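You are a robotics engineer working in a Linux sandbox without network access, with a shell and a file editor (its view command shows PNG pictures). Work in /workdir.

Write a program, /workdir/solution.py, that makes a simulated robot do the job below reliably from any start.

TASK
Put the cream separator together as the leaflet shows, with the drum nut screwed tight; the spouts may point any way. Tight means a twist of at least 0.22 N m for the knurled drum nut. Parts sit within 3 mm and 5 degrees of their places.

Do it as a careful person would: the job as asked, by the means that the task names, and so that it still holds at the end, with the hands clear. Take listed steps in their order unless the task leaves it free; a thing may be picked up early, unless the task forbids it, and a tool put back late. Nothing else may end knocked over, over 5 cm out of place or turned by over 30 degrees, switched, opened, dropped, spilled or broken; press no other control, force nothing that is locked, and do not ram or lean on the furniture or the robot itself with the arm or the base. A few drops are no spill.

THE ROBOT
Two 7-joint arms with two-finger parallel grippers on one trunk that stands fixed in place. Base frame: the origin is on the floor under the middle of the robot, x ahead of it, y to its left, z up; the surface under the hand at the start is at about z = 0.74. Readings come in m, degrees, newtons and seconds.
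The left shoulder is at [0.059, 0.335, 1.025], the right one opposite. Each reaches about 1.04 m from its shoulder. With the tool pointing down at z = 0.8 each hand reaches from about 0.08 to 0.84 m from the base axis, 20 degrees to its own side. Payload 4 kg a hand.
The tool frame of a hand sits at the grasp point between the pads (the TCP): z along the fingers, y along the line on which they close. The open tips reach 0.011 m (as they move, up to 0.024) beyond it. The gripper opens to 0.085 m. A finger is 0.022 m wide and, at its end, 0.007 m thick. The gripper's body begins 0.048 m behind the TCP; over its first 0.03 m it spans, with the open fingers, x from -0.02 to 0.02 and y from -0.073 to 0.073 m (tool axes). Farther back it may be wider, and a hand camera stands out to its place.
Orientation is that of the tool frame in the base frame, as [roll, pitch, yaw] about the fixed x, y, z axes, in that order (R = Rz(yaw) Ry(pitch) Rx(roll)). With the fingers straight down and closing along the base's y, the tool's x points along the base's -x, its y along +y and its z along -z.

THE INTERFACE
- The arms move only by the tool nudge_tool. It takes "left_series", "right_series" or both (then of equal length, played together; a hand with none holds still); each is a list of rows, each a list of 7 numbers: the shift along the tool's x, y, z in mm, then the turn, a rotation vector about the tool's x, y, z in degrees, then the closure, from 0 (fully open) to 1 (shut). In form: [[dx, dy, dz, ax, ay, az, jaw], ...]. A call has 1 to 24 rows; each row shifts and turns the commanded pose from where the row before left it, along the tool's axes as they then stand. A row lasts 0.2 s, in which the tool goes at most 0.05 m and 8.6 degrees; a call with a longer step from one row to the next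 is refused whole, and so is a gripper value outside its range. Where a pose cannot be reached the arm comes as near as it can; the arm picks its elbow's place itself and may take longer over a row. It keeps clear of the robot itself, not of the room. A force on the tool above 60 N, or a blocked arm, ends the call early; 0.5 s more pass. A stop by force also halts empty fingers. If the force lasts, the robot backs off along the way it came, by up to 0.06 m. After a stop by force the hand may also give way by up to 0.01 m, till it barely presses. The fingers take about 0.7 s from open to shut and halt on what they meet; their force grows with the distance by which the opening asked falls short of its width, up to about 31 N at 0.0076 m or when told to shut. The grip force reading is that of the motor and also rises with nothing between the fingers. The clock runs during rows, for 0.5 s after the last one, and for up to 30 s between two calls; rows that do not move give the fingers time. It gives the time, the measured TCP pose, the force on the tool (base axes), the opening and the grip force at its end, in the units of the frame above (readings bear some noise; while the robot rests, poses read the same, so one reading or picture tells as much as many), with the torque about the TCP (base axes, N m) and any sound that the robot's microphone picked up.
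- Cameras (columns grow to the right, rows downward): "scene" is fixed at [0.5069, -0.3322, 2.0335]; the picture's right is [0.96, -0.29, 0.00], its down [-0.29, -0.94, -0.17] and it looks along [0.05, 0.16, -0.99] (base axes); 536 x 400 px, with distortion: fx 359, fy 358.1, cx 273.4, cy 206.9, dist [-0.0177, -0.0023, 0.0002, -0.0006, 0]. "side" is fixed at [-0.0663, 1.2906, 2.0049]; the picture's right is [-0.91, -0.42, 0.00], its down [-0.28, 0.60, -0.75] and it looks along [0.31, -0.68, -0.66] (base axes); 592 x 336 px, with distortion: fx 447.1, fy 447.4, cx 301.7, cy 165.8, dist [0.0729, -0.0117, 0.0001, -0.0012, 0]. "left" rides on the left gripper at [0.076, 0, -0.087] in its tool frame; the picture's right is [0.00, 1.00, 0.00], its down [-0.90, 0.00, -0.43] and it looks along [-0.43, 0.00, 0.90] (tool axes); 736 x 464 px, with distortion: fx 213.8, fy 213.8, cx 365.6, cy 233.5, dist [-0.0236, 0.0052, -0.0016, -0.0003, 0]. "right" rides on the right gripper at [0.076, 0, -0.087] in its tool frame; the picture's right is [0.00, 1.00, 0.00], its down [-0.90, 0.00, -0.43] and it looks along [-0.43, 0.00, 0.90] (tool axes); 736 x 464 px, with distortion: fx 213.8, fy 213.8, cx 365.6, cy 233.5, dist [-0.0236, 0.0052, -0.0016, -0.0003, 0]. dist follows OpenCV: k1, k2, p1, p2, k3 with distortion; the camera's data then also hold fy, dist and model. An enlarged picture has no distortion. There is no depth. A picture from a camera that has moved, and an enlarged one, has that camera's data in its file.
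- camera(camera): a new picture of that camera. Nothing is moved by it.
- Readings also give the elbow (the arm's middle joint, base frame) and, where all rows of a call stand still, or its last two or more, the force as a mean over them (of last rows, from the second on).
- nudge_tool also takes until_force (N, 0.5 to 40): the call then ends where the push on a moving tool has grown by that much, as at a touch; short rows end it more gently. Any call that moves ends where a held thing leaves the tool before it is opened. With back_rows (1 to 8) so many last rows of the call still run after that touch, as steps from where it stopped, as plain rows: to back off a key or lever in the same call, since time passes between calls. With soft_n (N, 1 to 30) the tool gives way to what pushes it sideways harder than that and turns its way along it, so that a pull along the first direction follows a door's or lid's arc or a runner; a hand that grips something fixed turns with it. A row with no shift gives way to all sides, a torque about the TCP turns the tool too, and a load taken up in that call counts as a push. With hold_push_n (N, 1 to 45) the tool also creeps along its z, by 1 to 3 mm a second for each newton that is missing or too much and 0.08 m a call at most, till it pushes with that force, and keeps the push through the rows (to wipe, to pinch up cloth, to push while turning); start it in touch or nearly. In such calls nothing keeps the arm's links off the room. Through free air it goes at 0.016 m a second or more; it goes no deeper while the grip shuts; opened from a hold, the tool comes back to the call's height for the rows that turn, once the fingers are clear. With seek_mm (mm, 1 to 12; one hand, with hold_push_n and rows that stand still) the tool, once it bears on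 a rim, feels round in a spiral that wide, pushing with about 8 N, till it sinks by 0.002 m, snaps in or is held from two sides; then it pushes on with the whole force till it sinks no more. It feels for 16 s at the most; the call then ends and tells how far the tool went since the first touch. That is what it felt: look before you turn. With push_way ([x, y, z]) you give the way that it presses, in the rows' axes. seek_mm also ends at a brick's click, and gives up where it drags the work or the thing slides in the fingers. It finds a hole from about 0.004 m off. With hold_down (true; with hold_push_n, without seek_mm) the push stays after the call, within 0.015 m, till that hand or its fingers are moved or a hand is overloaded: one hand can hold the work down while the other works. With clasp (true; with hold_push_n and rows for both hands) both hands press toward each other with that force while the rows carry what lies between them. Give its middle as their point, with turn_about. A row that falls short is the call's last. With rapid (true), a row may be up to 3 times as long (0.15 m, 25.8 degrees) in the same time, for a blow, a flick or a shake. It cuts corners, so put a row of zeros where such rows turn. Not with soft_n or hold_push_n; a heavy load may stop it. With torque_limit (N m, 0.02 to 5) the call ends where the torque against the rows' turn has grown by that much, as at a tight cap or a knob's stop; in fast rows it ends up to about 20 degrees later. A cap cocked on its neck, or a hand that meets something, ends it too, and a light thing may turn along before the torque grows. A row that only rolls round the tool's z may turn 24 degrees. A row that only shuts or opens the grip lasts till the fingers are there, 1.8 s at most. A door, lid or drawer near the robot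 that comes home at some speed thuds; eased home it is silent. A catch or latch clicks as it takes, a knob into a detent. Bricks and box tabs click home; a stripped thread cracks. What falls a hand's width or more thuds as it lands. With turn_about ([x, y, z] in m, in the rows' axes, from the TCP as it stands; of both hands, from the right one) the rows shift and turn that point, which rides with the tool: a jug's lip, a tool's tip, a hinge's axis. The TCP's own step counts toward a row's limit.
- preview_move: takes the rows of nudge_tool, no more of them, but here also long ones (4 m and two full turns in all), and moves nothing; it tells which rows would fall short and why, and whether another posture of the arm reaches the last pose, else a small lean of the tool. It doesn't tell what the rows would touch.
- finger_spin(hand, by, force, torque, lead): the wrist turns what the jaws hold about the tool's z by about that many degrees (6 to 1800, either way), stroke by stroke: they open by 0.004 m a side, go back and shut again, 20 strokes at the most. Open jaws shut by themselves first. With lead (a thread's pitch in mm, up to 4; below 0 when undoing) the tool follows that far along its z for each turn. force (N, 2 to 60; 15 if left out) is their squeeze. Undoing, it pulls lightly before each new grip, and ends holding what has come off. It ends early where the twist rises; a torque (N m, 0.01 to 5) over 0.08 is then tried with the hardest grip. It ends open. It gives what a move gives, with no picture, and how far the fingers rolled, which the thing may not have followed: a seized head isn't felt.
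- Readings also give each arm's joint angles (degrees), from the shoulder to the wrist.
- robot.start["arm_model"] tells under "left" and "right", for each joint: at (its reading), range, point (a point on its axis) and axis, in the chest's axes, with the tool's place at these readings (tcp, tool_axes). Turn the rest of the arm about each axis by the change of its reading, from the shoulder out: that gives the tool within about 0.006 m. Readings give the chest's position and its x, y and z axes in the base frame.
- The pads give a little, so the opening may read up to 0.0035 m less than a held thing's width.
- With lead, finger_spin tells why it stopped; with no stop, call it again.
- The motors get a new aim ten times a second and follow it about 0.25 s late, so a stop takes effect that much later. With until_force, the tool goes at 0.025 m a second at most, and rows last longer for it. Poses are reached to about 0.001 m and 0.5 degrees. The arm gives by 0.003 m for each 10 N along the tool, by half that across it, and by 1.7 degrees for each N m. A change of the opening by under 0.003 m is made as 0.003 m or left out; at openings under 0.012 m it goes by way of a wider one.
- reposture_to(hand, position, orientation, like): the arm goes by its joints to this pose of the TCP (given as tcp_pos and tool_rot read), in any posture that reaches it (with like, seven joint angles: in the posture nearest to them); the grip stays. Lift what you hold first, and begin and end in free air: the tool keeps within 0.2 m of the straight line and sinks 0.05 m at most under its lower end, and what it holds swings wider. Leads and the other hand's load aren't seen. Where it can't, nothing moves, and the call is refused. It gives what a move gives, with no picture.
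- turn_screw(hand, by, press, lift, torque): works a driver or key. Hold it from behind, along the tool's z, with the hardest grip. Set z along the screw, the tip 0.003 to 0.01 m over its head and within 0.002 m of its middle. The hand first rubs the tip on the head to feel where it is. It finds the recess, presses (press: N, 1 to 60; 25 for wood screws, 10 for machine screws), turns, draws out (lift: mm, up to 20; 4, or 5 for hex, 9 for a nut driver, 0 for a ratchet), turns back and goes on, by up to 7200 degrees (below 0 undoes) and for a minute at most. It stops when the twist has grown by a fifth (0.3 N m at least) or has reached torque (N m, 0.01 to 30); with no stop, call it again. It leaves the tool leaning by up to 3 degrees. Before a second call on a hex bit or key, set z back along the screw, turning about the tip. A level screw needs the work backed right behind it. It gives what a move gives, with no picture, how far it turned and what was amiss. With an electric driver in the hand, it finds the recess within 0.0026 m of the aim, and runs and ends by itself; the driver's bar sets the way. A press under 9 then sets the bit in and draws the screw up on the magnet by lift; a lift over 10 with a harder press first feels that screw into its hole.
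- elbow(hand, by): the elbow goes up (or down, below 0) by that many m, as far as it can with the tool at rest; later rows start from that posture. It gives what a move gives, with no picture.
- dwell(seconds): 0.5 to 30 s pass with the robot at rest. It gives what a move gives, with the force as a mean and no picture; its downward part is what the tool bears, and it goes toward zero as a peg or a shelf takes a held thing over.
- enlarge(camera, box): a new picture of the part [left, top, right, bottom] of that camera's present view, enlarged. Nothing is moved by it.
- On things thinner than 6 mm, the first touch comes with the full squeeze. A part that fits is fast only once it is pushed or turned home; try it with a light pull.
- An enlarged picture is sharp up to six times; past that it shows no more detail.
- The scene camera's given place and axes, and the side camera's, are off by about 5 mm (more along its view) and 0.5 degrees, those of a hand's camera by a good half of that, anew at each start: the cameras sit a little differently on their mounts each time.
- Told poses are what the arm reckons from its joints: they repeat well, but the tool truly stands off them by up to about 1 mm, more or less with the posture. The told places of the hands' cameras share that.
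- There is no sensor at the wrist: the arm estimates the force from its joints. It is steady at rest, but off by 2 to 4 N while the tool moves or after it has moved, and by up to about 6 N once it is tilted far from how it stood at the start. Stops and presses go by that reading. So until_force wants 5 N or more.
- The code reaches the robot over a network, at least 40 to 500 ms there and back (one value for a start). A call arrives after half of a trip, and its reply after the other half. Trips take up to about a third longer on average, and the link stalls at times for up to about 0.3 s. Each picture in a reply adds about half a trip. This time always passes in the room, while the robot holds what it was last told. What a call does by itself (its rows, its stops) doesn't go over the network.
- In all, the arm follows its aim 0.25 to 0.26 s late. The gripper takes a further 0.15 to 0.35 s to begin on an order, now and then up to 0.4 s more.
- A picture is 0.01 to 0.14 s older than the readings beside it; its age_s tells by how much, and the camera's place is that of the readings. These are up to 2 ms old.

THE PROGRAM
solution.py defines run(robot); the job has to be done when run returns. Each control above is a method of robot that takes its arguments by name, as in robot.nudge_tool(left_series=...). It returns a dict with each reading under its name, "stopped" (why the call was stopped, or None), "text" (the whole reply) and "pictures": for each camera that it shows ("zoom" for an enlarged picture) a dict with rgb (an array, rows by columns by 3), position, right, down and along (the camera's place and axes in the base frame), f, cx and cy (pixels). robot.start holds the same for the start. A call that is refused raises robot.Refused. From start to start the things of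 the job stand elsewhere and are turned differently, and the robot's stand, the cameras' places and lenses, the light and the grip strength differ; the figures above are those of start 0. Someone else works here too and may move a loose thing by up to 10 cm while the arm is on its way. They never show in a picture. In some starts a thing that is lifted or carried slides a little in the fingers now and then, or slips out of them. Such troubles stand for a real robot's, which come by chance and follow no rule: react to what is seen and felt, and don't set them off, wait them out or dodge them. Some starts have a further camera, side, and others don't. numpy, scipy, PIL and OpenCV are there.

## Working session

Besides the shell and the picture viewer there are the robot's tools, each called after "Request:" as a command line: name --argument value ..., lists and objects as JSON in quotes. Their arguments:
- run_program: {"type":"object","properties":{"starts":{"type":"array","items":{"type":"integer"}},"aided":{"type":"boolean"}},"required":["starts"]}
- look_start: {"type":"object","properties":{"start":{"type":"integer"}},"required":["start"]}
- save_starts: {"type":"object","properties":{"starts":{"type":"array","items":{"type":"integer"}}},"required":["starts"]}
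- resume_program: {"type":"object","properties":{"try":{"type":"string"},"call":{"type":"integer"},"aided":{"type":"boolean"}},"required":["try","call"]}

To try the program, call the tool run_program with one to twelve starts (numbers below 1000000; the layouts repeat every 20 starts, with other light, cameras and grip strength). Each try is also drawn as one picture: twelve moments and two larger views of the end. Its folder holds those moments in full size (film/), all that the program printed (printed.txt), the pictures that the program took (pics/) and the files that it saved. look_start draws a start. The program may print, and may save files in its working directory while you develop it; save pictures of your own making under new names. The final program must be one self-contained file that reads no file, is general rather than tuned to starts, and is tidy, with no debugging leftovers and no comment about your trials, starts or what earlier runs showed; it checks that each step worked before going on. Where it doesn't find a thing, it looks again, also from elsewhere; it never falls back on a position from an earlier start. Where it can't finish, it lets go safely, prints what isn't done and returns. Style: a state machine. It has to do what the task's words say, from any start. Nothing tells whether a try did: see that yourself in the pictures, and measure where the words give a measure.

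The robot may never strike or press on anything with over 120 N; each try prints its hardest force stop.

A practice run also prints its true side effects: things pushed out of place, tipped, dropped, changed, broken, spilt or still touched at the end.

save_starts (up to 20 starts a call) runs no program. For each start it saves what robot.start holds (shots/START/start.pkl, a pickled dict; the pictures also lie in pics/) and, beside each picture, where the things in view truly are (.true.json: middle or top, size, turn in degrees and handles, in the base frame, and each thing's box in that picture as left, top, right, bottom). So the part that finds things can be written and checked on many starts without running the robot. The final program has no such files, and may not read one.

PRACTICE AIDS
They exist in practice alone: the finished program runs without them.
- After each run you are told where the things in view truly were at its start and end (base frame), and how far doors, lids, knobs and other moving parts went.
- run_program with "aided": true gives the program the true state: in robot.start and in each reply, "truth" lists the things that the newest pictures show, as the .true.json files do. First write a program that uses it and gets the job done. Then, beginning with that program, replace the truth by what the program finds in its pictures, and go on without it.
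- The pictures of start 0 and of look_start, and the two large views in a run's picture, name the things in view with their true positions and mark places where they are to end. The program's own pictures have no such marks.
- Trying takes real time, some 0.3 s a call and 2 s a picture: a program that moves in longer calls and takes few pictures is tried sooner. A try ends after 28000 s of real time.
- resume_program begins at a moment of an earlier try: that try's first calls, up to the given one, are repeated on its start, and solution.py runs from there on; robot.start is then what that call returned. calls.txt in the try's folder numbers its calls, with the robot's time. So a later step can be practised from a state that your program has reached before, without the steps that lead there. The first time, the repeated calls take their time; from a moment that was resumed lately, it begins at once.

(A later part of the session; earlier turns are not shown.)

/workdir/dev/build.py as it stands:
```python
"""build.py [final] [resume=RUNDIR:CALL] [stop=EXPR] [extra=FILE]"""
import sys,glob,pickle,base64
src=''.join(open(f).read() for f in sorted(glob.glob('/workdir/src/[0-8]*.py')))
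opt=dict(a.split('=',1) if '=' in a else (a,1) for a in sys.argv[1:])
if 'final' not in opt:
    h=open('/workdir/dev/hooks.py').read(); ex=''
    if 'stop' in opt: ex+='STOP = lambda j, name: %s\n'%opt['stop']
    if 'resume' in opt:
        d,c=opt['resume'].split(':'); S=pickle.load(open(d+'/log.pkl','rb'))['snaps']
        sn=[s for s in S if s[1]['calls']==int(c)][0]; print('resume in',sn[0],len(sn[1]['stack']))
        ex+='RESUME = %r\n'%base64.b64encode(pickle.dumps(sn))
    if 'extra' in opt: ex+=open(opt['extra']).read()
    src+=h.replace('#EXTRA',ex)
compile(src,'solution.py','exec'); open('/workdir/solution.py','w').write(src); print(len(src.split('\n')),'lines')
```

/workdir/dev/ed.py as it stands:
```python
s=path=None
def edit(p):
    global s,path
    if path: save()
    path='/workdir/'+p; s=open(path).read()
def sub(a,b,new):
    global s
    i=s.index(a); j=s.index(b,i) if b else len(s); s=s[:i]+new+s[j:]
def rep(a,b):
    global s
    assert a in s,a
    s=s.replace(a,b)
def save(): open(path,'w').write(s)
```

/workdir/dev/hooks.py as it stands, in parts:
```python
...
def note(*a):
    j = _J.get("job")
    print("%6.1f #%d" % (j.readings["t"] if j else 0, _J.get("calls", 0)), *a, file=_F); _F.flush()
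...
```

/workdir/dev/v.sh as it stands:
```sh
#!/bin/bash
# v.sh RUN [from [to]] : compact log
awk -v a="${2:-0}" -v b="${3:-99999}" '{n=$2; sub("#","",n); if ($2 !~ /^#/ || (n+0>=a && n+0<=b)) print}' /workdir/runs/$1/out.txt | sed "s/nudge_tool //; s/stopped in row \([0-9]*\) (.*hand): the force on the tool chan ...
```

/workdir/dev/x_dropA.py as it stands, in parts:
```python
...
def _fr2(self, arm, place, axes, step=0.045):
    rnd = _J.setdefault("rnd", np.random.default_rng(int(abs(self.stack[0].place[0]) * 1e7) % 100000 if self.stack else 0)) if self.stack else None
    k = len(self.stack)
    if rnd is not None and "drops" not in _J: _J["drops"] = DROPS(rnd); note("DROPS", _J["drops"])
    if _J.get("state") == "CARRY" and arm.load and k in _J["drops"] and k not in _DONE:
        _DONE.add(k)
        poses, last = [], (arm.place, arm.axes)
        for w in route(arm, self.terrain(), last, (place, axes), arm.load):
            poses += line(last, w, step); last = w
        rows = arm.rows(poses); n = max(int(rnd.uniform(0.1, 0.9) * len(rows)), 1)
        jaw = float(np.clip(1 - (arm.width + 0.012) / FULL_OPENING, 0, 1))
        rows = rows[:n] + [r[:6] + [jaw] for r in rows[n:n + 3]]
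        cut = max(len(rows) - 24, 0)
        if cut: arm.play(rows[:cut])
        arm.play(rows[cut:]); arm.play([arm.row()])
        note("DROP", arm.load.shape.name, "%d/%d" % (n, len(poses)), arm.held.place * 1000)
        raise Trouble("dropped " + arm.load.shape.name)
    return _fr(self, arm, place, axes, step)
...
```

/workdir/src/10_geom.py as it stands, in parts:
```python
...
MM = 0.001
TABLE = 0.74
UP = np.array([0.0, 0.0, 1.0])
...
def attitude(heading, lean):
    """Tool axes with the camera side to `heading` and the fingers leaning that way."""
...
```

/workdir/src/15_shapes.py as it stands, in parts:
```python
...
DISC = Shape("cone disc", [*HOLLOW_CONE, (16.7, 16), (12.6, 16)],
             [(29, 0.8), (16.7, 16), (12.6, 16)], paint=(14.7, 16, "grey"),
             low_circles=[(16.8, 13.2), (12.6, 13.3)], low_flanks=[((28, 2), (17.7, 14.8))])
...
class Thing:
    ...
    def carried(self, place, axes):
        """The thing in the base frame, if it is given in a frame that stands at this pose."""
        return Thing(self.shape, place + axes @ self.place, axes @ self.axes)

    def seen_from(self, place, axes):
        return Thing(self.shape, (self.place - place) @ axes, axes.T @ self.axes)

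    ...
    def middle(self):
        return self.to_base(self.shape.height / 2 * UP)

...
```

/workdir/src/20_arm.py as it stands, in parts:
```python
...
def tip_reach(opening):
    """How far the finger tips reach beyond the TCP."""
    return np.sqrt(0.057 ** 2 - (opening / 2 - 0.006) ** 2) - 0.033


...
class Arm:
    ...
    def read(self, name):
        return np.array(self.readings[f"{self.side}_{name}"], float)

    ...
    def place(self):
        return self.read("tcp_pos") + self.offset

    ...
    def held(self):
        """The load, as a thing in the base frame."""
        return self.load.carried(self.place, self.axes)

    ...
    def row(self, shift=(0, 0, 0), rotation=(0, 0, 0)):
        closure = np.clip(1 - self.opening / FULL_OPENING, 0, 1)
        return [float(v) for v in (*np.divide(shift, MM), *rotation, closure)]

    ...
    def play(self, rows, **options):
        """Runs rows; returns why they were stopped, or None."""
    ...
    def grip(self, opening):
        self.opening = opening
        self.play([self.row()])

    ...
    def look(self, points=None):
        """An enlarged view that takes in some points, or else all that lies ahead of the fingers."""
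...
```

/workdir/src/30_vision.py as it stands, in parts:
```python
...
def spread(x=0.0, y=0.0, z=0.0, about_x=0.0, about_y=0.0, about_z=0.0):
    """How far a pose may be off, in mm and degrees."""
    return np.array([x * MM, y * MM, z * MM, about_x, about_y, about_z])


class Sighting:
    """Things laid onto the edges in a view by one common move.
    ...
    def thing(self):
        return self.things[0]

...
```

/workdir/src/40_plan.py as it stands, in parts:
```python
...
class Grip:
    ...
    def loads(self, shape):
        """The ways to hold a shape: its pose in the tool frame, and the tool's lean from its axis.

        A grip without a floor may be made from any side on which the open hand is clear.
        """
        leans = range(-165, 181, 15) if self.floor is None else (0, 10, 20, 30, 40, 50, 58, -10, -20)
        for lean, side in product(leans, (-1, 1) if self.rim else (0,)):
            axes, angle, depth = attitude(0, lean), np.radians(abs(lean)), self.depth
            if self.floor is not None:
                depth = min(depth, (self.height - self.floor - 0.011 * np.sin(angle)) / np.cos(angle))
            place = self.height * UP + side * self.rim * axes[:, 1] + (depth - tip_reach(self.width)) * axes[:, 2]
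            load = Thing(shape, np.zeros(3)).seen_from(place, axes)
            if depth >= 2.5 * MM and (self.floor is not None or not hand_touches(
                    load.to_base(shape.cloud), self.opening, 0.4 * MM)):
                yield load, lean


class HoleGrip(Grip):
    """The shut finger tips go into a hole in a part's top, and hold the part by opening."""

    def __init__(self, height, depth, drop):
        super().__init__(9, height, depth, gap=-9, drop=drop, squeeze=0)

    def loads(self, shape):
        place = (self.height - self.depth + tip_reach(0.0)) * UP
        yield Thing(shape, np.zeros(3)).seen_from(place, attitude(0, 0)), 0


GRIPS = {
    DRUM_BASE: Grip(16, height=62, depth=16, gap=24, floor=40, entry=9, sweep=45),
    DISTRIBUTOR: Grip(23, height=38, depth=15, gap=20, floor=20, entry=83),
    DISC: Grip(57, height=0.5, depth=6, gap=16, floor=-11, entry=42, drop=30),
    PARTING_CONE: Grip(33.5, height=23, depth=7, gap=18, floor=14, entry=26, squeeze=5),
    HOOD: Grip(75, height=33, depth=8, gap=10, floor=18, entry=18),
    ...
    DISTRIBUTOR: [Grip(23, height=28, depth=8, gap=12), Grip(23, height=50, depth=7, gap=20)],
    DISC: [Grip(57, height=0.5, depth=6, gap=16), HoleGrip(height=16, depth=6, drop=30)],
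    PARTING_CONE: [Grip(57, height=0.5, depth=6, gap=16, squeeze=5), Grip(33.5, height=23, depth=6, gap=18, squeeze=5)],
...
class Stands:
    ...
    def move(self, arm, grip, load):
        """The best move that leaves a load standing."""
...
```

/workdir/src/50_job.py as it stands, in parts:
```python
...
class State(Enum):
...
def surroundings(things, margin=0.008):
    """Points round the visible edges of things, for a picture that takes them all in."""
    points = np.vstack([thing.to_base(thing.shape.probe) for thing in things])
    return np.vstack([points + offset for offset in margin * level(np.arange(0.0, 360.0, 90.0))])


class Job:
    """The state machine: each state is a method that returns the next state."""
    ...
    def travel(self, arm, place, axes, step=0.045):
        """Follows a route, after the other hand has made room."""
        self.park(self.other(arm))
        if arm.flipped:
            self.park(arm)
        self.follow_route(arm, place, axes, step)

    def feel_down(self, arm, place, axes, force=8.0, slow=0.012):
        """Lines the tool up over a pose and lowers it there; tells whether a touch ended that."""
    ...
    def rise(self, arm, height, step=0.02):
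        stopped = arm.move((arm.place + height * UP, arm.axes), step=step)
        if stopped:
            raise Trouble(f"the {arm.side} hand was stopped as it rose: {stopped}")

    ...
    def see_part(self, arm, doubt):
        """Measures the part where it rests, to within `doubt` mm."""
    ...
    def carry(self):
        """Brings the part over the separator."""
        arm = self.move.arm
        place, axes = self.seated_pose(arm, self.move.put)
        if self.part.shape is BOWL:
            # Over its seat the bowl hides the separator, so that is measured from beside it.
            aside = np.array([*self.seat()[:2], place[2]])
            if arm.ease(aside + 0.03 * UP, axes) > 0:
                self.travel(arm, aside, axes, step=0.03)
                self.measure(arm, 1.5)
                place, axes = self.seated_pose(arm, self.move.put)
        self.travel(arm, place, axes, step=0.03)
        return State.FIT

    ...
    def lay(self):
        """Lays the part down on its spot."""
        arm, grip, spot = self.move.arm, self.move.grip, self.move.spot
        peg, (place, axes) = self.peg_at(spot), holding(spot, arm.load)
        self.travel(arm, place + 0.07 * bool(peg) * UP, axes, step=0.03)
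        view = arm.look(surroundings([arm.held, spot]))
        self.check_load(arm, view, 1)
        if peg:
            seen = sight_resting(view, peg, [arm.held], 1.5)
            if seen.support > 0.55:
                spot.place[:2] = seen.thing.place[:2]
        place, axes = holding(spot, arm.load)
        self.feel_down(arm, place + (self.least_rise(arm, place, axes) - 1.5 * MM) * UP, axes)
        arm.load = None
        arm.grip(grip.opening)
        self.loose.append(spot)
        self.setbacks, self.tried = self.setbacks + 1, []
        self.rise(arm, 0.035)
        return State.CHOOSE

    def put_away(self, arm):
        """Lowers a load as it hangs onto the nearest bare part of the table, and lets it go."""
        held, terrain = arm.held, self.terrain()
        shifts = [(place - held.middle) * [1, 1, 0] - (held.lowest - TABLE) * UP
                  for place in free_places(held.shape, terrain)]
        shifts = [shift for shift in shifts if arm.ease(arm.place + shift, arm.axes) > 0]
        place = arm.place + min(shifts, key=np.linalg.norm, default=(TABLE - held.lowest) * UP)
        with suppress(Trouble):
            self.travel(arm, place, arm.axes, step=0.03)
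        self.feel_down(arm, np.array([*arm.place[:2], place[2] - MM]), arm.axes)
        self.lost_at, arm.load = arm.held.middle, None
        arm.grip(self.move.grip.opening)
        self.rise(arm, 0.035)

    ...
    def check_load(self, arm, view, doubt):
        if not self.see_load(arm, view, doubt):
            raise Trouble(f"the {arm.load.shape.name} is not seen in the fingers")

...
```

```bash
cd /workdir; bash dev/v.sh 037_start85 260 | sed 's/ j=\[[^]]*\]//' | cut -c1-170
```

```text
 532.4 #260 . l n=3 U8 p=[345.3 -77.6 785.7] f=[1.9 1.9 0.8] w=0.0 
 532.4 #261 see cone disc 1 sup 0.94 n 64 [-0.1 -0.04 -0.27 0. 0. 0.]
 533.9 #262 . l n=3 U8 p=[346.2 -76.1 774.1] f=[1.2 1.2 1.3] w=0.0 
 533.9 #263 see cone disc 1 sup 0.98 n 48 [-0. 0.11 -0.32 0. 0. 0.]
 535.3 #264 . l n=1 p=[346.5 -76.4 775.] f=[1.1 1.5 3.4] w=10.7 
 535.3 #264 == LIFT 10 
 536.6 #265 . l n=4 p=[346.1 -76. 785.8] f=[1.8 1.9 0.6] w=11.2 
 536.6 #265 == SET_DOWN 10 
 536.6 #266 see cone disc 1 sup 0.81 n 39 [0.04 -0.02 1.25 -1.32 0.66 0.01]
 536.6 #266 == LAY 10 left cost 0.3 spot [463.49 141.32 763.] tool z [0. 0.03 -1.]
 541.2 #267 . l n=17 p=[464.7 141.4 867.7] f=[1. -1.1 0.9] w=11.2 
 541.2 #268 see cone disc 1 sup 0.87 n 41 [-0.04 0.02 0.12 -0.03 -0.21 0.]
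 545.4 #269 . l n=11 U8 p=[463.9 141.5 807.9] f=[1.8 0.2 1.1] w=11.2 
 546.6 #270 . l n=1 p=[463.9 141.5 807.8] f=[1.8 0.2 1.2] w=0.0 
 546.6 #271 see cone disc 1 sup 0.98 n 50 [-0.05 -0.52 -0.67 -6.16 2.51 0.]
 546.6 #271 ---- open 0.015
 548.0 #272 . l n=1 p=[463.8 141.5 807.8] f=[1.8 0.1 1.3] w=16.8 
 548.0 #272 0.2
 548.0 #273 see cone disc 1 sup 0.77 n 40 [-0.13 -1.16 -0.52 -2.3 -0.86 0.]
 549.5 #274 . l n=1 p=[463.9 141.4 807.8] f=[1.8 0.2 1.2] w=0.0 
 549.5 #275 see cone disc 1 sup 0.99 n 69 [-0.26 -0.72 -10.15 0.37 0.18 0.]
 550.6 #276 . l n=2 p=[464.3 141.3 843.1] f=[0.9 0. 0.2] w=0.0 
 550.6 #277 see cone disc 1 sup 0.98 n 99 [-0.45 -1.17 0.03 0.16 0.12 0.]
```

```bash
cd /workdir; cat > dev/x_expand.py <<'EOF'
def _x(self):
    disc=min((t for t in self.loose if t.shape is DISC),key=lambda t:t.place[2]); disc.place[2]=TABLE
    arm=self.arms[0]; self.part=disc; arm.opening=0.0
    self.travel(arm,disc.place+0.06*UP,attitude(-55,0)); _J["quiet"]=1; self.see_part(arm,4); self.see_part(arm,2)
    for k,head in enumerate(range(-80,-20,4)):
        axes=attitude(head,0); depth=(4.5,6)[k%2]
        def pose(d): return disc.place+(0.016-d*MM)*UP-tip_reach(0.0)*axes[:,2],axes
        arm.move(pose(-5)); self.see_part(arm,2)
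        self.feel_down(arm,*pose(depth),slow=0.0); f=arm.read("wrist_force")[2]; z=(arm.place[2]-pose(depth)[0][2])/MM
        load=disc.seen_from(arm.place,arm.axes); arm.grip(0.009); self.rise(arm,0.010,step=0.004)
        def see():
            h=load.carried(arm.place,arm.axes); v=arm.look(surroundings([disc,h],0.01))
            s=max((Sighting(v,[t],[],spread(1.5,1.5,3,4,4)) for t in (h,disc)),key=merit); return (s.thing.middle[2]-TABLE-0.008)/MM,s.thing.tilt
        out=[see()]; arm.grip(0); out.append(see())
        for w in (0.025,0.025,0.04,0.04,0.06,0.06):
            if out[-1][0]<1.5: break
            arm.opening=w; r=[arm.row()]*3; arm.opening=0; arm.play(r+[arm.row()]*3); out.append(see())
        note("RESULT",head,depth,"f %.1f short %.1f"%(f,z),np.round(out,1).tolist())
        self.rise(arm,0.012); self.see_part(arm,5)
    return State.END
Job.choose=_x
EOF
python3 dev/build.py resume=runs/034_start85:256 extra=dev/x_expand.py
```

```text
resume in CHOOSE 10
2313 lines
```

Request:
resume_program --try "034_start85" --call 256

```text
start 85: the program ran to its end; ended at 649 s after 156 calls; force stops 0; side effects: none; picture: runs/038_start85/film.png
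truly, at the start (base frame, m): separator motor base middle [0.65, -0.274, 0.796], turned 88.0 degrees; drum base middle [0.323, -0.083, 0.787], turned -68.0 degrees; brass distributor middle [0.417, -0.194, 0.768], turned 69.0 degrees; cone disc middle [0.301, 0.254, 0.771], turned -98.0 degrees; cone disc middle [0.289, 0.167, 0.771], turned -98.0 degrees; cone disc middle [0.277, 0.079, 0.771], turned -98.0 degrees; cone disc middle [0.388, 0.241, 0.771], turned -98.0 degrees; cone disc middle [0.376, 0.154, 0.771], turned -98.0 degrees; cone disc middle [0.364, 0.067, 0.771], turned -98.0 degrees; cone disc middle [0.476, 0.229, 0.771], turned -98.0 degrees; cone disc middle [0.463, 0.142, 0.771], turned -98.0 degrees; blue parting cone middle [0.451, 0.055, 0.776], turned -98.0 degrees; drum hood middle [0.402, -0.321, 0.774], turned 116.0 degrees; white skim spout middle [0.281, -0.646, 0.756], turned 13.0 degrees; yellow cream spout middle [0.499, -0.472, 0.756], turned 87.0 degrees; float chamber middle [0.516, -0.649, 0.774], turned 16.0 degrees
truly, at the end (base frame, m): separator motor base middle [0.65, -0.274, 0.796], turned 88.0 degrees; drum base middle [0.65, -0.274, 0.876], turned -92.0 degrees; brass distributor middle [0.65, -0.275, 0.869], turned -117.0 degrees; cone disc middle [0.34, -0.078, 0.749], turned -146.0 degrees; cone disc middle [0.65, -0.275, 0.872], turned -142.0 degrees; cone disc middle [0.651, -0.275, 0.864], turned -109.0 degrees; cone disc middle [0.65, -0.275, 0.875], turned -106.0 degrees; cone disc middle [0.651, -0.275, 0.86], turned -111.0 degrees; cone disc middle [0.65, -0.276, 0.852], turned -105.0 degrees; cone disc middle [0.65, -0.275, 0.868], turned -115.0 degrees; cone disc middle [0.65, -0.275, 0.856], turned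 -130.0 degrees; blue parting cone middle [0.451, 0.055, 0.776], turned -98.0 degrees; drum hood middle [0.402, -0.321, 0.774], turned 116.0 degrees; white skim spout middle [0.281, -0.646, 0.756], turned 13.0 degrees; yellow cream spout middle [0.499, -0.472, 0.756], turned 87.0 degrees; float chamber middle [0.516, -0.649, 0.774], turned 16.0 degrees
stack 10
```

```bash
cd /workdir; grep -E "RESULT|TROUBLE|Error" runs/038_start85/out.txt; cat /tmp/t30.out; ls -la /tmp/t30.pkl
```

```text
 536.7 #268 RESULT -80 4.5 f 0.0 short -0.0 [[11.1, 0.5], [-0.1, 0.4]]
 547.0 #280 RESULT -76 6 f -0.2 short 4.9 [[-0.4, 0.1], [1.9, 2.4], [1.5, 2.7]]
 554.8 #290 RESULT -72 4.5 f 1.6 short 0.1 [[9.8, 0.1], [-0.1, 0.3]]
 562.6 #300 RESULT -68 6 f 1.6 short 0.3 [[10.0, 0.4], [0.1, 0.5]]
 571.0 #310 RESULT -64 4.5 f 1.3 short -0.5 [[9.0, 0.6], [-0.1, 0.5]]
 579.3 #320 RESULT -60 6 f 1.2 short 0.8 [[10.3, 0.3], [0.0, 0.4]]
 586.9 #330 RESULT -56 4.5 f 7.4 short 3.9 [[-0.2, 0.3], [0.0, 0.4]]
 594.6 #340 RESULT -52 6 f 0.3 short 0.5 [[9.2, 0.3], [0.1, 0.4]]
 602.4 #350 RESULT -48 4.5 f -0.2 short -0.6 [[10.2, 0.4], [0.1, 0.4]]
 609.5 #360 RESULT -44 6 f 0.1 short -0.5 [[9.4, 0.2], [-0.1, 0.4]]
 617.1 #370 RESULT -40 4.5 f 0.2 short -0.3 [[10.1, 0.7], [0.2, 0.4]]
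 625.1 #380 RESULT -36 6 f 0.6 short 1.1 [[10.4, 0.8], [0.2, 0.3]]
 632.5 #390 RESULT -32 4.5 f -0.1 short -0.2 [[10.5, 0.1], [0.2, 0.3]]
 640.0 #400 RESULT -28 6 f 2.3 short 6.6 [[0.1, 0.1], [0.1, 0.4]]
 647.9 #410 RESULT -24 4.5 f 1.5 short -0.2 [[10.3, 0.4], [0.1, 0.3]]
319
-rw-r--r-- 1 agent agent 169081 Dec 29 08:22 /tmp/t30.pkl
```

```bash
cd /workdir; cat > /tmp/e.py <<'EOF'
exec(open('/workdir/dev/ed.py').read())
edit('src/40_plan.py')
rep('''                yield load, lean


class HoleGrip''','''                yield load, lean

    def let_go(self, arm):
        arm.load = None
        arm.grip(self.opening)


class HoleGrip''')
rep('''seen_from(place, attitude(0, 0)), 0
''','''seen_from(place, attitude(0, 0)), 0

    def let_go(self, arm):
        """The part may cling to the shut tips; opening and shutting them works it off."""
        for opening in (0.0, 0.02, 0.0, 0.03, 0.0, 0.04):
            arm.grip(opening)
        super().let_go(arm)
''')
rep('HoleGrip(height=16, depth=6, drop=30)','HoleGrip(height=16, depth=5, drop=30)')
edit('src/50_job.py')
rep('''        arm.load = None
        arm.grip(grip.opening)
        self.loose.append(spot)''','''        grip.let_go(arm)
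        self.loose.append(spot)''')
rep('''        self.lost_at, arm.load = arm.held.middle, None
        arm.grip(self.move.grip.opening)
''','''        self.lost_at = arm.held.middle
        self.move.grip.let_go(arm)
''')
rep('''        arm = self.move.arm
        self.check_load(arm, arm.look(surroundings([arm.held], 0.01)), 1.5)''','''        arm = self.move.arm
        self.rise(arm, 0.02, step=0.01)
        self.check_load(arm, arm.look(surroundings([arm.held], 0.01)), 1.5)''')
save()
EOF
python3 /tmp/e.py; cat dev/x_dropB.py | head -3; cp /tmp/t30.pkl /tmp/t30_old.pkl; python3 dev/build.py extra=dev/x_dropB.py
```

```text
DROPS = lambda r: [int(k) for k in r.choice([14, 15, 16, 17, 18, 19], 3, replace=False)]
_fr = Job.follow_route; _DONE = set()
def _fr2(self, arm, place, axes, step=0.045):
2322 lines
```

```bash
cd /workdir; sed -i 's/rnd.uniform(0.1, 0.9)/rnd.uniform(0.2, 0.8)/' dev/x_dropA.py dev/x_dropB.py; python3 dev/build.py extra=dev/x_dropB.py "stop=j.setbacks>9"
```

```text
2323 lines
```

Request:
run_program --starts '[94,95,96,97,98,99,100,101,102,103]'

```text
start 94: the program ran to its end; ended at 1442 s after 648 calls; force stops 0; side effects: none; picture: runs/039_start94/film.png
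truly, at the start (base frame, m): separator motor base middle [0.48, -0.2, 0.796], turned -90.0 degrees; drum base middle [0.287, -0.073, 0.787], turned 11.0 degrees; brass distributor middle [0.38, -0.337, 0.768], turned 52.0 degrees; cone disc middle [0.298, 0.219, 0.771], turned -78.0 degrees; cone disc middle [0.316, 0.133, 0.771], turned -78.0 degrees; cone disc middle [0.335, 0.047, 0.771], turned -78.0 degrees; cone disc middle [0.384, 0.237, 0.771], turned -78.0 degrees; cone disc middle [0.402, 0.151, 0.771], turned -78.0 degrees; cone disc middle [0.421, 0.065, 0.771], turned -78.0 degrees; cone disc middle [0.47, 0.256, 0.771], turned -78.0 degrees; cone disc middle [0.488, 0.169, 0.771], turned -78.0 degrees; blue parting cone middle [0.507, 0.083, 0.776], turned -78.0 degrees; drum hood middle [0.324, -0.217, 0.774], turned 36.0 degrees; white skim spout middle [0.291, -0.545, 0.756], turned -17.0 degrees; yellow cream spout middle [0.53, -0.423, 0.756], turned 98.0 degrees; float chamber middle [0.49, -0.59, 0.774], turned -89.0 degrees
truly, at the end (base frame, m): separator motor base middle [0.48, -0.2, 0.796], turned -90.0 degrees; drum base middle [0.48, -0.2, 0.875], turned -3.0 degrees; brass distributor middle [0.48, -0.201, 0.869], turned 45.0 degrees; cone disc middle [0.48, -0.2, 0.879], turned -91.0 degrees; cone disc middle [0.48, -0.2, 0.867], turned -85.0 degrees; cone disc middle [0.48, -0.2, 0.856], turned -83.0 degrees; cone disc middle [0.48, -0.2, 0.871], turned -90.0 degrees; cone disc middle [0.481, -0.2, 0.86], turned -83.0 degrees; cone disc middle [0.48, -0.201, 0.852], turned -82.0 degrees; cone disc middle [0.48, -0.2, 0.875], turned -115.0 degrees; cone disc middle [0.48, -0.2, 0.864], turned -84.0 degrees; blue parting cone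 middle [0.48, -0.201, 0.888], turned -85.0 degrees; drum hood middle [0.479, -0.2, 0.875], turned 29.0 degrees; white skim spout middle [0.468, -0.233, 0.869], turned -20.0 degrees; yellow cream spout middle [0.489, -0.178, 0.884], turned 157.0 degrees; float chamber middle [0.382, -0.078, 0.774], turned 176.0 degrees
stack 18 ['#330 the skim spout is not where it was', '#345 dropped skim spout', '#380 dropped cream spout', '#440 dropped bowl', '#455 the separator is not where it was', '#490 the left  row 3 (left hand): the arm was blocked; the commanded pose i', '#545 the separator is not to be found', '#600 the separator is not to be found', '#648 the separator is not to be found']

start 95: the program ran to its end; ended at 1332 s after 577 calls; force stops 0; side effects: none; picture: runs/039_start95/film.png
truly, at the start (base frame, m): separator motor base middle [0.763, -0.317, 0.796], turned -97.0 degrees; drum base middle [0.28, -0.08, 0.787], turned -78.0 degrees; brass distributor middle [0.417, -0.221, 0.768], turned 85.0 degrees; cone disc middle [0.325, 0.251, 0.771], turned -104.0 degrees; cone disc middle [0.305, 0.166, 0.771], turned -104.0 degrees; cone disc middle [0.284, 0.08, 0.771], turned -104.0 degrees; cone disc middle [0.411, 0.23, 0.771], turned -104.0 degrees; cone disc middle [0.39, 0.145, 0.771], turned -104.0 degrees; cone disc middle [0.369, 0.059, 0.771], turned -104.0 degrees; cone disc middle [0.496, 0.209, 0.771], turned -104.0 degrees; cone disc middle [0.475, 0.124, 0.771], turned -104.0 degrees; blue parting cone middle [0.455, 0.039, 0.776], turned -104.0 degrees; drum hood middle [0.307, -0.192, 0.774], turned -77.0 degrees; white skim spout middle [0.31, -0.537, 0.756], turned -8.0 degrees; yellow cream spout middle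 [0.506, -0.455, 0.756], turned 88.0 degrees; float chamber middle [0.537, -0.633, 0.774], turned -51.0 degrees
truly, at the end (base frame, m): separator motor base middle [0.763, -0.317, 0.796], turned -97.0 degrees; drum base middle [0.763, -0.317, 0.875], turned -11.0 degrees; brass distributor middle [0.763, -0.318, 0.869], turned 157.0 degrees; cone disc middle [0.763, -0.318, 0.879], turned -136.0 degrees; cone disc middle [0.763, -0.317, 0.875], turned -128.0 degrees; cone disc middle [0.762, -0.318, 0.867], turned -103.0 degrees; cone disc middle [0.763, -0.317, 0.871], turned -118.0 degrees; cone disc middle [0.763, -0.318, 0.864], turned -132.0 degrees; cone disc middle [0.763, -0.317, 0.856], turned -108.0 degrees; cone disc middle [0.762, -0.318, 0.86], turned -121.0 degrees; cone disc middle [0.762, -0.318, 0.852], turned -121.0 degrees; blue parting cone middle [0.763, -0.318, 0.888], turned -126.0 degrees; drum hood middle [0.763, -0.318, 0.875], turned -54.0 degrees; white skim spout middle [0.738, -0.336, 0.862], turned -56.0 degrees; yellow cream spout middle [0.779, -0.335, 0.888], turned 46.0 degrees; float chamber middle [0.763, -0.319, 0.932], turned -23.0 degrees
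stack 20 ['#428 dropped skim spout', '#472 dropped float chamber', '#536 dropped tap', '#552 the tap is not seen in the fingers']

start 96: the program ran to its end; ended at 1392 s after 567 calls; force stops 0; side effects: cs hopper is still touched; picture: runs/039_start96/film.png
truly, at the start (base frame, m): separator motor base middle [0.47, -0.239, 0.796], turned -93.0 degrees; drum base middle [0.301, -0.045, 0.787], turned -72.0 degrees; brass distributor middle [0.3, -0.15, 0.768], turned -90.0 degrees; cone disc middle [0.396, 0.273, 0.771], turned -100.0 degrees; cone disc middle [0.381, 0.186, 0.771], turned -100.0 degrees; cone disc middle [0.366, 0.1, 0.771], turned -100.0 degrees; cone disc middle [0.482, 0.258, 0.771], turned -100.0 degrees; cone disc middle [0.468, 0.172, 0.771], turned -100.0 degrees; cone disc middle [0.453, 0.085, 0.771], turned -100.0 degrees; cone disc middle [0.569, 0.244, 0.771], turned -100.0 degrees; cone disc middle [0.554, 0.157, 0.771], turned -100.0 degrees; blue parting cone middle [0.54, 0.07, 0.776], turned -100.0 degrees; drum hood middle [0.31, -0.291, 0.774], turned -45.0 degrees; white skim spout middle [0.32, -0.465, 0.756], turned -3.0 degrees; yellow cream spout middle [0.696, -0.317, 0.756], turned -22.0 degrees; float chamber middle [0.485, -0.548, 0.774], turned -89.0 degrees
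truly, at the end (base frame, m): separator motor base middle [0.47, -0.239, 0.796], turned -93.0 degrees; drum base middle [0.47, -0.239, 0.875], turned -95.0 degrees; brass distributor middle [0.47, -0.239, 0.869], turned -94.0 degrees; cone disc middle [0.469, -0.238, 0.879], turned -113.0 degrees; cone disc middle [0.47, -0.239, 0.867], turned -103.0 degrees; cone disc middle [0.47, -0.24, 0.856], turned -100.0 degrees; cone disc middle [0.469, -0.239, 0.875], turned -121.0 degrees; cone disc middle [0.47, -0.239, 0.864], turned -104.0 degrees; cone disc middle [0.47, -0.24, 0.852], turned -103.0 degrees; cone disc middle [0.469, -0.239, 0.871], turned -89.0 degrees; cone disc middle [0.469, -0.24, 0.86], turned -95.0 degrees; blue parting cone middle [0.47, -0.239, 0.888], turned -97.0 degrees; drum hood middle [0.471, -0.239, 0.875], turned -30.0 degrees; white skim spout middle [0.526, -0.391, 0.774], turned 85.0 degrees; yellow cream spout middle [0.517, -0.479, 0.756], turned 59.0 degrees; float chamber middle [0.583, -0.613, 0.774], turned 142.0 degrees
stack 18 ['#64 the right  row 6 (right hand): the held thing left the tool; the comma', '#342 dropped skim spout', '#371 dropped cream spout', '#441 the bowl did not come up with the hand', '#457 the bowl is not seen in the fingers', '#476 the separator is not where it was', '#522 the separator is not to be found', '#567 the separator is not to be found']

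start 97: the program ran to its end; ended at 1058 s after 496 calls; force stops 0; side effects: none; picture: runs/039_start97/film.png
truly, at the start (base frame, m): separator motor base middle [0.48, -0.2, 0.796], turned -90.0 degrees; drum base middle [0.317, -0.048, 0.787], turned -108.0 degrees; brass distributor middle [0.282, -0.148, 0.768], turned -93.0 degrees; cone disc middle [0.282, 0.244, 0.771], turned -89.0 degrees; cone disc middle [0.283, 0.156, 0.771], turned -89.0 degrees; cone disc middle [0.284, 0.068, 0.771], turned -89.0 degrees; cone disc middle [0.37, 0.245, 0.771], turned -89.0 degrees; cone disc middle [0.371, 0.157, 0.771], turned -89.0 degrees; cone disc middle [0.372, 0.069, 0.771], turned -89.0 degrees; cone disc middle [0.458, 0.246, 0.771], turned -89.0 degrees; cone disc middle [0.459, 0.158, 0.771], turned -89.0 degrees; blue parting cone middle [0.46, 0.07, 0.776], turned -89.0 degrees; drum hood middle [0.292, -0.234, 0.774], turned 5.0 degrees; white skim spout middle [0.341, -0.484, 0.756], turned 170.0 degrees; yellow cream spout middle [0.539, -0.427, 0.756], turned 179.0 degrees; float chamber middle [0.542, -0.607, 0.774], turned 90.0 degrees
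truly, at the end (base frame, m): separator motor base middle [0.48, -0.2, 0.796], turned -90.0 degrees; drum base middle [0.48, -0.2, 0.875], turned -94.0 degrees; brass distributor middle [0.481, -0.199, 0.869], turned -97.0 degrees; cone disc middle [0.481, -0.2, 0.879], turned -104.0 degrees; cone disc middle [0.481, -0.199, 0.867], turned -103.0 degrees; cone disc middle [0.48, -0.2, 0.856], turned -97.0 degrees; cone disc middle [0.48, -0.2, 0.875], turned -98.0 degrees; cone disc middle [0.48, -0.199, 0.864], turned -97.0 degrees; cone disc middle [0.481, -0.199, 0.852], turned -95.0 degrees; cone disc middle [0.48, -0.2, 0.871], turned -109.0 degrees; cone disc middle [0.481, -0.2, 0.86], turned -96.0 degrees; blue parting cone middle [0.48, -0.2, 0.888], turned -99.0 degrees; drum hood middle [0.48, -0.2, 0.875], turned 4.0 degrees; white skim spout middle [0.455, -0.183, 0.862], turned -124.0 degrees; yellow cream spout middle [0.485, -0.177, 0.888], turned 168.0 degrees; float chamber middle [0.48, -0.198, 0.932], turned 101.0 degrees
stack 20 ['#365 dropped skim spout', '#394 dropped cream spout', '#453 dropped bowl']

start 98: the program ran to its end; ended at 1462 s after 632 calls; force stops 0; side effects: none; picture: runs/039_start98/film.png
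truly, at the start (base frame, m): separator motor base middle [0.768, -0.138, 0.796], turned 19.0 degrees; drum base middle [0.353, 0.019, 0.787], turned -102.0 degrees; brass distributor middle [0.36, -0.163, 0.768], turned 126.0 degrees; cone disc middle [0.373, 0.348, 0.771], turned -100.0 degrees; cone disc middle [0.357, 0.261, 0.771], turned -100.0 degrees; cone disc middle [0.342, 0.175, 0.771], turned -100.0 degrees; cone disc middle [0.459, 0.332, 0.771], turned -100.0 degrees; cone disc middle [0.444, 0.246, 0.771], turned -100.0 degrees; cone disc middle [0.428, 0.159, 0.771], turned -100.0 degrees; cone disc middle [0.546, 0.317, 0.771], turned -100.0 degrees; cone disc middle [0.53, 0.23, 0.771], turned -100.0 degrees; blue parting cone middle [0.515, 0.143, 0.776], turned -100.0 degrees; drum hood middle [0.516, -0.192, 0.774], turned 6.0 degrees; white skim spout middle [0.377, -0.474, 0.756], turned -2.0 degrees; yellow cream spout middle [0.592, -0.356, 0.756], turned 88.0 degrees; float chamber middle [0.547, -0.52, 0.774], turned -102.0 degrees
truly, at the end (base frame, m): separator motor base middle [0.768, -0.138, 0.796], turned 19.0 degrees; drum base middle [0.768, -0.138, 0.875], turned -74.0 degrees; brass distributor middle [0.768, -0.138, 0.869], turned 63.0 degrees; cone disc middle [0.768, -0.138, 0.879], turned -153.0 degrees; cone disc middle [0.768, -0.138, 0.875], turned -116.0 degrees; cone disc middle [0.768, -0.139, 0.867], turned -103.0 degrees; cone disc middle [0.768, -0.138, 0.871], turned -104.0 degrees; cone disc middle [0.767, -0.138, 0.86], turned -118.0 degrees; cone disc middle [0.767, -0.138, 0.856], turned -121.0 degrees; cone disc middle [0.767, -0.138, 0.864], turned -99.0 degrees; cone disc middle [0.767, -0.139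, 0.852], turned -115.0 degrees; blue parting cone middle [0.769, -0.138, 0.888], turned -106.0 degrees; drum hood middle [0.768, -0.138, 0.875], turned 53.0 degrees; white skim spout middle [0.735, -0.124, 0.867], turned -112.0 degrees; yellow cream spout middle [0.788, -0.145, 0.886], turned 72.0 degrees; float chamber middle [0.772, -0.142, 0.933], turned -15.0 degrees
stack 18 ['#375 dropped skim spout', '#434 dropped float', '#479 dropped bowl', '#532 the bowl is not to be found', '#581 the bowl is not to be found', '#632 the bowl is not to be found']

start 99: the program ran to its end; ended at 888 s after 451 calls; force stops 0; side effects: none; picture: runs/039_start99/film.png
truly, at the start (base frame, m): separator motor base middle [0.527, -0.164, 0.796], turned -167.0 degrees; drum base middle [0.378, 0.049, 0.787], turned -84.0 degrees; brass distributor middle [0.327, -0.058, 0.768], turned 0.0 degrees; cone disc middle [0.372, 0.338, 0.771], turned -90.0 degrees; cone disc middle [0.372, 0.25, 0.771], turned -90.0 degrees; cone disc middle [0.372, 0.162, 0.771], turned -90.0 degrees; cone disc middle [0.46, 0.338, 0.771], turned -90.0 degrees; cone disc middle [0.46, 0.25, 0.771], turned -90.0 degrees; cone disc middle [0.46, 0.162, 0.771], turned -90.0 degrees; cone disc middle [0.548, 0.338, 0.771], turned -90.0 degrees; cone disc middle [0.548, 0.25, 0.771], turned -90.0 degrees; blue parting cone middle [0.548, 0.162, 0.776], turned -90.0 degrees; drum hood middle [0.325, -0.242, 0.774], turned 15.0 degrees; white skim spout middle [0.337, -0.507, 0.756], turned -30.0 degrees; yellow cream spout middle [0.784, -0.156, 0.756], turned 136.0 degrees; float chamber middle [0.554, -0.512, 0.774], turned -81.0 degrees
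truly, at the end (base frame, m): separator motor base middle [0.527, -0.164, 0.796], turned -167.0 degrees; drum base middle [0.527, -0.164, 0.875], turned -81.0 degrees; brass distributor middle [0.528, -0.164, 0.869], turned -5.0 degrees; cone disc middle [0.528, -0.164, 0.879], turned -125.0 degrees; cone disc middle [0.528, -0.164, 0.867], turned -98.0 degrees; cone disc middle [0.528, -0.164, 0.856], turned -98.0 degrees; cone disc middle [0.528, -0.164, 0.875], turned -96.0 degrees; cone disc middle [0.528, -0.164, 0.864], turned -108.0 degrees; cone disc middle [0.527, -0.164, 0.852], turned -97.0 degrees; cone disc middle [0.528, -0.164, 0.871], turned -72.0 degrees; cone disc middle [0.528, -0.164, 0.86], turned -89.0 degrees; blue parting cone middle [0.528, -0.164, 0.888], turned -96.0 degrees; drum hood middle [0.528, -0.164, 0.875], turned 10.0 degrees; white skim spout middle [0.53, -0.195, 0.862], turned 8.0 degrees; yellow cream spout middle [0.545, -0.152, 0.888], turned 123.0 degrees; float chamber middle [0.526, -0.167, 0.932], turned -79.0 degrees
stack 20 ['#322 dropped skim spout', '#351 dropped cream spout', '#395 dropped float']

start 100: the program ran to its end; ended at 1287 s after 567 calls; force stops 0; side effects: none; picture: runs/039_start100/film.png
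truly, at the start (base frame, m): separator motor base middle [0.581, -0.126, 0.796], turned -93.0 degrees; drum base middle [0.384, 0.034, 0.787], turned -67.0 degrees; brass distributor middle [0.514, 0.075, 0.768], turned 81.0 degrees; cone disc middle [0.375, 0.357, 0.771], turned -76.0 degrees; cone disc middle [0.396, 0.271, 0.771], turned -76.0 degrees; cone disc middle [0.417, 0.186, 0.771], turned -76.0 degrees; cone disc middle [0.461, 0.378, 0.771], turned -76.0 degrees; cone disc middle [0.481, 0.292, 0.771], turned -76.0 degrees; cone disc middle [0.502, 0.207, 0.771], turned -76.0 degrees; cone disc middle [0.546, 0.399, 0.771], turned -76.0 degrees; cone disc middle [0.567, 0.313, 0.771], turned -76.0 degrees; blue parting cone middle [0.588, 0.228, 0.776], turned -76.0 degrees; drum hood middle [0.37, -0.082, 0.774], turned -92.0 degrees; white skim spout middle [0.407, -0.544, 0.756], turned -18.0 degrees; yellow cream spout middle [0.643, -0.301, 0.756], turned 93.0 degrees; float chamber middle [0.613, -0.483, 0.774], turned -90.0 degrees
truly, at the end (base frame, m): separator motor base middle [0.58, -0.126, 0.796], turned -93.0 degrees; drum base middle [0.58, -0.126, 0.875], turned -97.0 degrees; brass distributor middle [0.581, -0.126, 0.869], turned 75.0 degrees; cone disc middle [0.581, -0.126, 0.875], turned -96.0 degrees; cone disc middle [0.58, -0.126, 0.864], turned -94.0 degrees; cone disc middle [0.581, -0.126, 0.856], turned -81.0 degrees; cone disc middle [0.581, -0.125, 0.871], turned -74.0 degrees; cone disc middle [0.58, -0.126, 0.86], turned -85.0 degrees; cone disc middle [0.581, -0.126, 0.852], turned -79.0 degrees; cone disc middle [0.58, -0.126, 0.879], turned -82.0 degrees; cone disc middle [0.58, -0.126, 0.867], turned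 -82.0 degrees; blue parting cone middle [0.581, -0.126, 0.888], turned -82.0 degrees; drum hood middle [0.581, -0.126, 0.875], turned -113.0 degrees; white skim spout middle [0.568, -0.155, 0.862], turned -23.0 degrees; yellow cream spout middle [0.601, -0.117, 0.888], turned 114.0 degrees; float chamber middle [0.581, -0.127, 0.932], turned -68.0 degrees
stack 20 ['#407 dropped float chamber', '#452 dropped bowl', '#476 the bowl does not sit as it should', '#505 dropped tap', '#515 the right arm has no clear way']

start 101: the program ran to its end; ended at 966 s after 500 calls; force stops 0; side effects: none; picture: runs/039_start101/film.png
truly, at the start (base frame, m): separator motor base middle [0.53, -0.05, 0.796], turned -90.0 degrees; drum base middle [0.419, 0.115, 0.787], turned 30.0 degrees; brass distributor middle [0.396, -0.216, 0.768], turned 97.0 degrees; cone disc middle [0.412, 0.431, 0.771], turned -84.0 degrees; cone disc middle [0.421, 0.343, 0.771], turned -84.0 degrees; cone disc middle [0.43, 0.256, 0.771], turned -84.0 degrees; cone disc middle [0.5, 0.44, 0.771], turned -84.0 degrees; cone disc middle [0.509, 0.352, 0.771], turned -84.0 degrees; cone disc middle [0.517, 0.264, 0.771], turned -84.0 degrees; cone disc middle [0.587, 0.448, 0.771], turned -84.0 degrees; cone disc middle [0.596, 0.361, 0.771], turned -84.0 degrees; blue parting cone middle [0.605, 0.273, 0.776], turned -84.0 degrees; drum hood middle [0.36, -0.008, 0.774], turned 179.0 degrees; white skim spout middle [0.337, -0.379, 0.756], turned 174.0 degrees; yellow cream spout middle [0.642, -0.275, 0.756], turned 74.0 degrees; float chamber middle [0.524, -0.483, 0.774], turned -55.0 degrees
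truly, at the end (base frame, m): separator motor base middle [0.53, -0.05, 0.796], turned -90.0 degrees; drum base middle [0.53, -0.05, 0.875], turned -4.0 degrees; brass distributor middle [0.53, -0.05, 0.869], turned 89.0 degrees; cone disc middle [0.531, -0.05, 0.875], turned -90.0 degrees; cone disc middle [0.53, -0.05, 0.864], turned -91.0 degrees; cone disc middle [0.53, -0.05, 0.856], turned -88.0 degrees; cone disc middle [0.531, -0.05, 0.871], turned -103.0 degrees; cone disc middle [0.531, -0.05, 0.86], turned -93.0 degrees; cone disc middle [0.53, -0.05, 0.852], turned -91.0 degrees; cone disc middle [0.531, -0.049, 0.879], turned -103.0 degrees; cone disc middle [0.53, -0.05, 0.867], turned -94.0 degrees; blue parting cone middle [0.531, -0.05, 0.888], turned -92.0 degrees; drum hood middle [0.53, -0.05, 0.875], turned 171.0 degrees; white skim spout middle [0.524, -0.019, 0.862], turned -169.0 degrees; yellow cream spout middle [0.548, -0.033, 0.888], turned 130.0 degrees; float chamber middle [0.53, -0.047, 0.932], turned 27.0 degrees
stack 19 ['#357 dropped cream spout', '#386 dropped float chamber', '#457 dropped bowl', '#482 no hand can bring the tap to its place', '#484 no hand can bring the tap to its place', '#486 no hand can bring the tap to its place', '#488 no hand can bring the tap to its place', '#490 no hand can bring the tap to its place', '#492 no hand can bring the tap to its place', '#494 no hand can bring the tap to its place', '#496 no hand can bring the tap to its place', '#498 no hand can bring the tap to its place', '#500 no hand can bring the tap to its place']

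start 102: the program ran to its end; ended at 1082 s after 515 calls; force stops 0; side effects: none; picture: runs/039_start102/film.png
truly, at the start (base frame, m): separator motor base middle [0.58, -0.15, 0.796], turned -90.0 degrees; drum base middle [0.377, -0.012, 0.787], turned -94.0 degrees; brass distributor middle [0.407, -0.098, 0.768], turned -92.0 degrees; cone disc middle [0.436, 0.281, 0.771], turned -61.0 degrees; cone disc middle [0.479, 0.204, 0.771], turned -61.0 degrees; cone disc middle [0.522, 0.127, 0.771], turned -61.0 degrees; cone disc middle [0.513, 0.323, 0.771], turned -61.0 degrees; cone disc middle [0.556, 0.247, 0.771], turned -61.0 degrees; cone disc middle [0.599, 0.17, 0.771], turned -61.0 degrees; cone disc middle [0.59, 0.366, 0.771], turned -61.0 degrees; cone disc middle [0.633, 0.289, 0.771], turned -61.0 degrees; blue parting cone middle [0.675, 0.212, 0.776], turned -61.0 degrees; drum hood middle [0.39, -0.225, 0.774], turned 105.0 degrees; white skim spout middle [0.399, -0.388, 0.756], turned 175.0 degrees; yellow cream spout middle [0.596, -0.33, 0.756], turned 91.0 degrees; float chamber middle [0.602, -0.482, 0.774], turned -95.0 degrees
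truly, at the end (base frame, m): separator motor base middle [0.58, -0.15, 0.796], turned -90.0 degrees; drum base middle [0.58, -0.15, 0.875], turned -94.0 degrees; brass distributor middle [0.581, -0.149, 0.869], turned -89.0 degrees; cone disc middle [0.581, -0.15, 0.871], turned -61.0 degrees; cone disc middle [0.581, -0.149, 0.86], turned -63.0 degrees; cone disc middle [0.581, -0.149, 0.852], turned -62.0 degrees; cone disc middle [0.581, -0.149, 0.875], turned -72.0 degrees; cone disc middle [0.581, -0.149, 0.864], turned -60.0 degrees; cone disc middle [0.581, -0.15, 0.856], turned -75.0 degrees; cone disc middle [0.581, -0.15, 0.879], turned -62.0 degrees; cone disc middle [0.581, -0.149, 0.867], turned -79.0 degrees; blue parting cone middle [0.58, -0.15, 0.888], turned -78.0 degrees; drum hood middle [0.581, -0.149, 0.875], turned 114.0 degrees; white skim spout middle [0.584, -0.119, 0.862], turned 172.0 degrees; yellow cream spout middle [0.603, -0.15, 0.888], turned 91.0 degrees; float chamber middle [0.579, -0.15, 0.932], turned -27.0 degrees
stack 19 ['#342 dropped cream spout', '#372 dropped float chamber', '#386 the right  row 6 (right hand): the held thing left the tool; the comma', '#447 dropped tap', '#453 the right arm has no clear way', '#463 the right arm has no clear way', '#465 the right arm has no clear way', '#478 the left arm has no clear way', '#491 the left arm has no clear way', '#497 the right arm has no clear way', '#503 the right arm has no clear way', '#513 the right arm has no clear way', '#515 the right arm has no clear way']

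start 103: the program ran to its end; ended at 910 s after 440 calls; force stops 0; side effects: cs tap is still touched; picture: runs/039_start103/film.png
truly, at the start (base frame, m): separator motor base middle [0.613, -0.205, 0.796], turned -5.0 degrees; drum base middle [0.444, -0.022, 0.787], turned -97.0 degrees; brass distributor middle [0.596, -0.38, 0.768], turned 150.0 degrees; cone disc middle [0.421, 0.282, 0.771], turned -86.0 degrees; cone disc middle [0.427, 0.194, 0.771], turned -86.0 degrees; cone disc middle [0.433, 0.106, 0.771], turned -86.0 degrees; cone disc middle [0.509, 0.288, 0.771], turned -86.0 degrees; cone disc middle [0.515, 0.2, 0.771], turned -86.0 degrees; cone disc middle [0.521, 0.112, 0.771], turned -86.0 degrees; cone disc middle [0.597, 0.294, 0.771], turned -86.0 degrees; cone disc middle [0.603, 0.206, 0.771], turned -86.0 degrees; blue parting cone middle [0.609, 0.118, 0.776], turned -86.0 degrees; drum hood middle [0.387, -0.281, 0.774], turned 107.0 degrees; white skim spout middle [0.393, -0.54, 0.756], turned 147.0 degrees; yellow cream spout middle [0.856, -0.594, 0.756], turned 34.0 degrees; float chamber middle [0.593, -0.643, 0.774], turned 102.0 degrees
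truly, at the end (base frame, m): separator motor base middle [0.613, -0.205, 0.796], turned -5.0 degrees; drum base middle [0.613, -0.205, 0.875], turned -99.0 degrees; brass distributor middle [0.614, -0.204, 0.869], turned 147.0 degrees; cone disc middle [0.614, -0.205, 0.879], turned -105.0 degrees; cone disc middle [0.615, -0.205, 0.867], turned -89.0 degrees; cone disc middle [0.614, -0.204, 0.856], turned -88.0 degrees; cone disc middle [0.614, -0.205, 0.875], turned -101.0 degrees; cone disc middle [0.615, -0.205, 0.864], turned -98.0 degrees; cone disc middle [0.614, -0.205, 0.852], turned -87.0 degrees; cone disc middle [0.614, -0.204, 0.871], turned -86.0 degrees; cone disc middle [0.615, -0.204, 0.86], turned -93.0 degrees; blue parting cone middle [0.614, -0.204, 0.888], turned -88.0 degrees; drum hood middle [0.614, -0.205, 0.875], turned 105.0 degrees; white skim spout middle [0.628, -0.177, 0.862], turned 151.0 degrees; yellow cream spout middle [0.626, -0.223, 0.888], turned 37.0 degrees; float chamber middle [0.611, -0.206, 0.932], turned -162.0 degrees
CRASH
stack 19 ['#365 dropped float chamber', '#408 dropped bowl']
```

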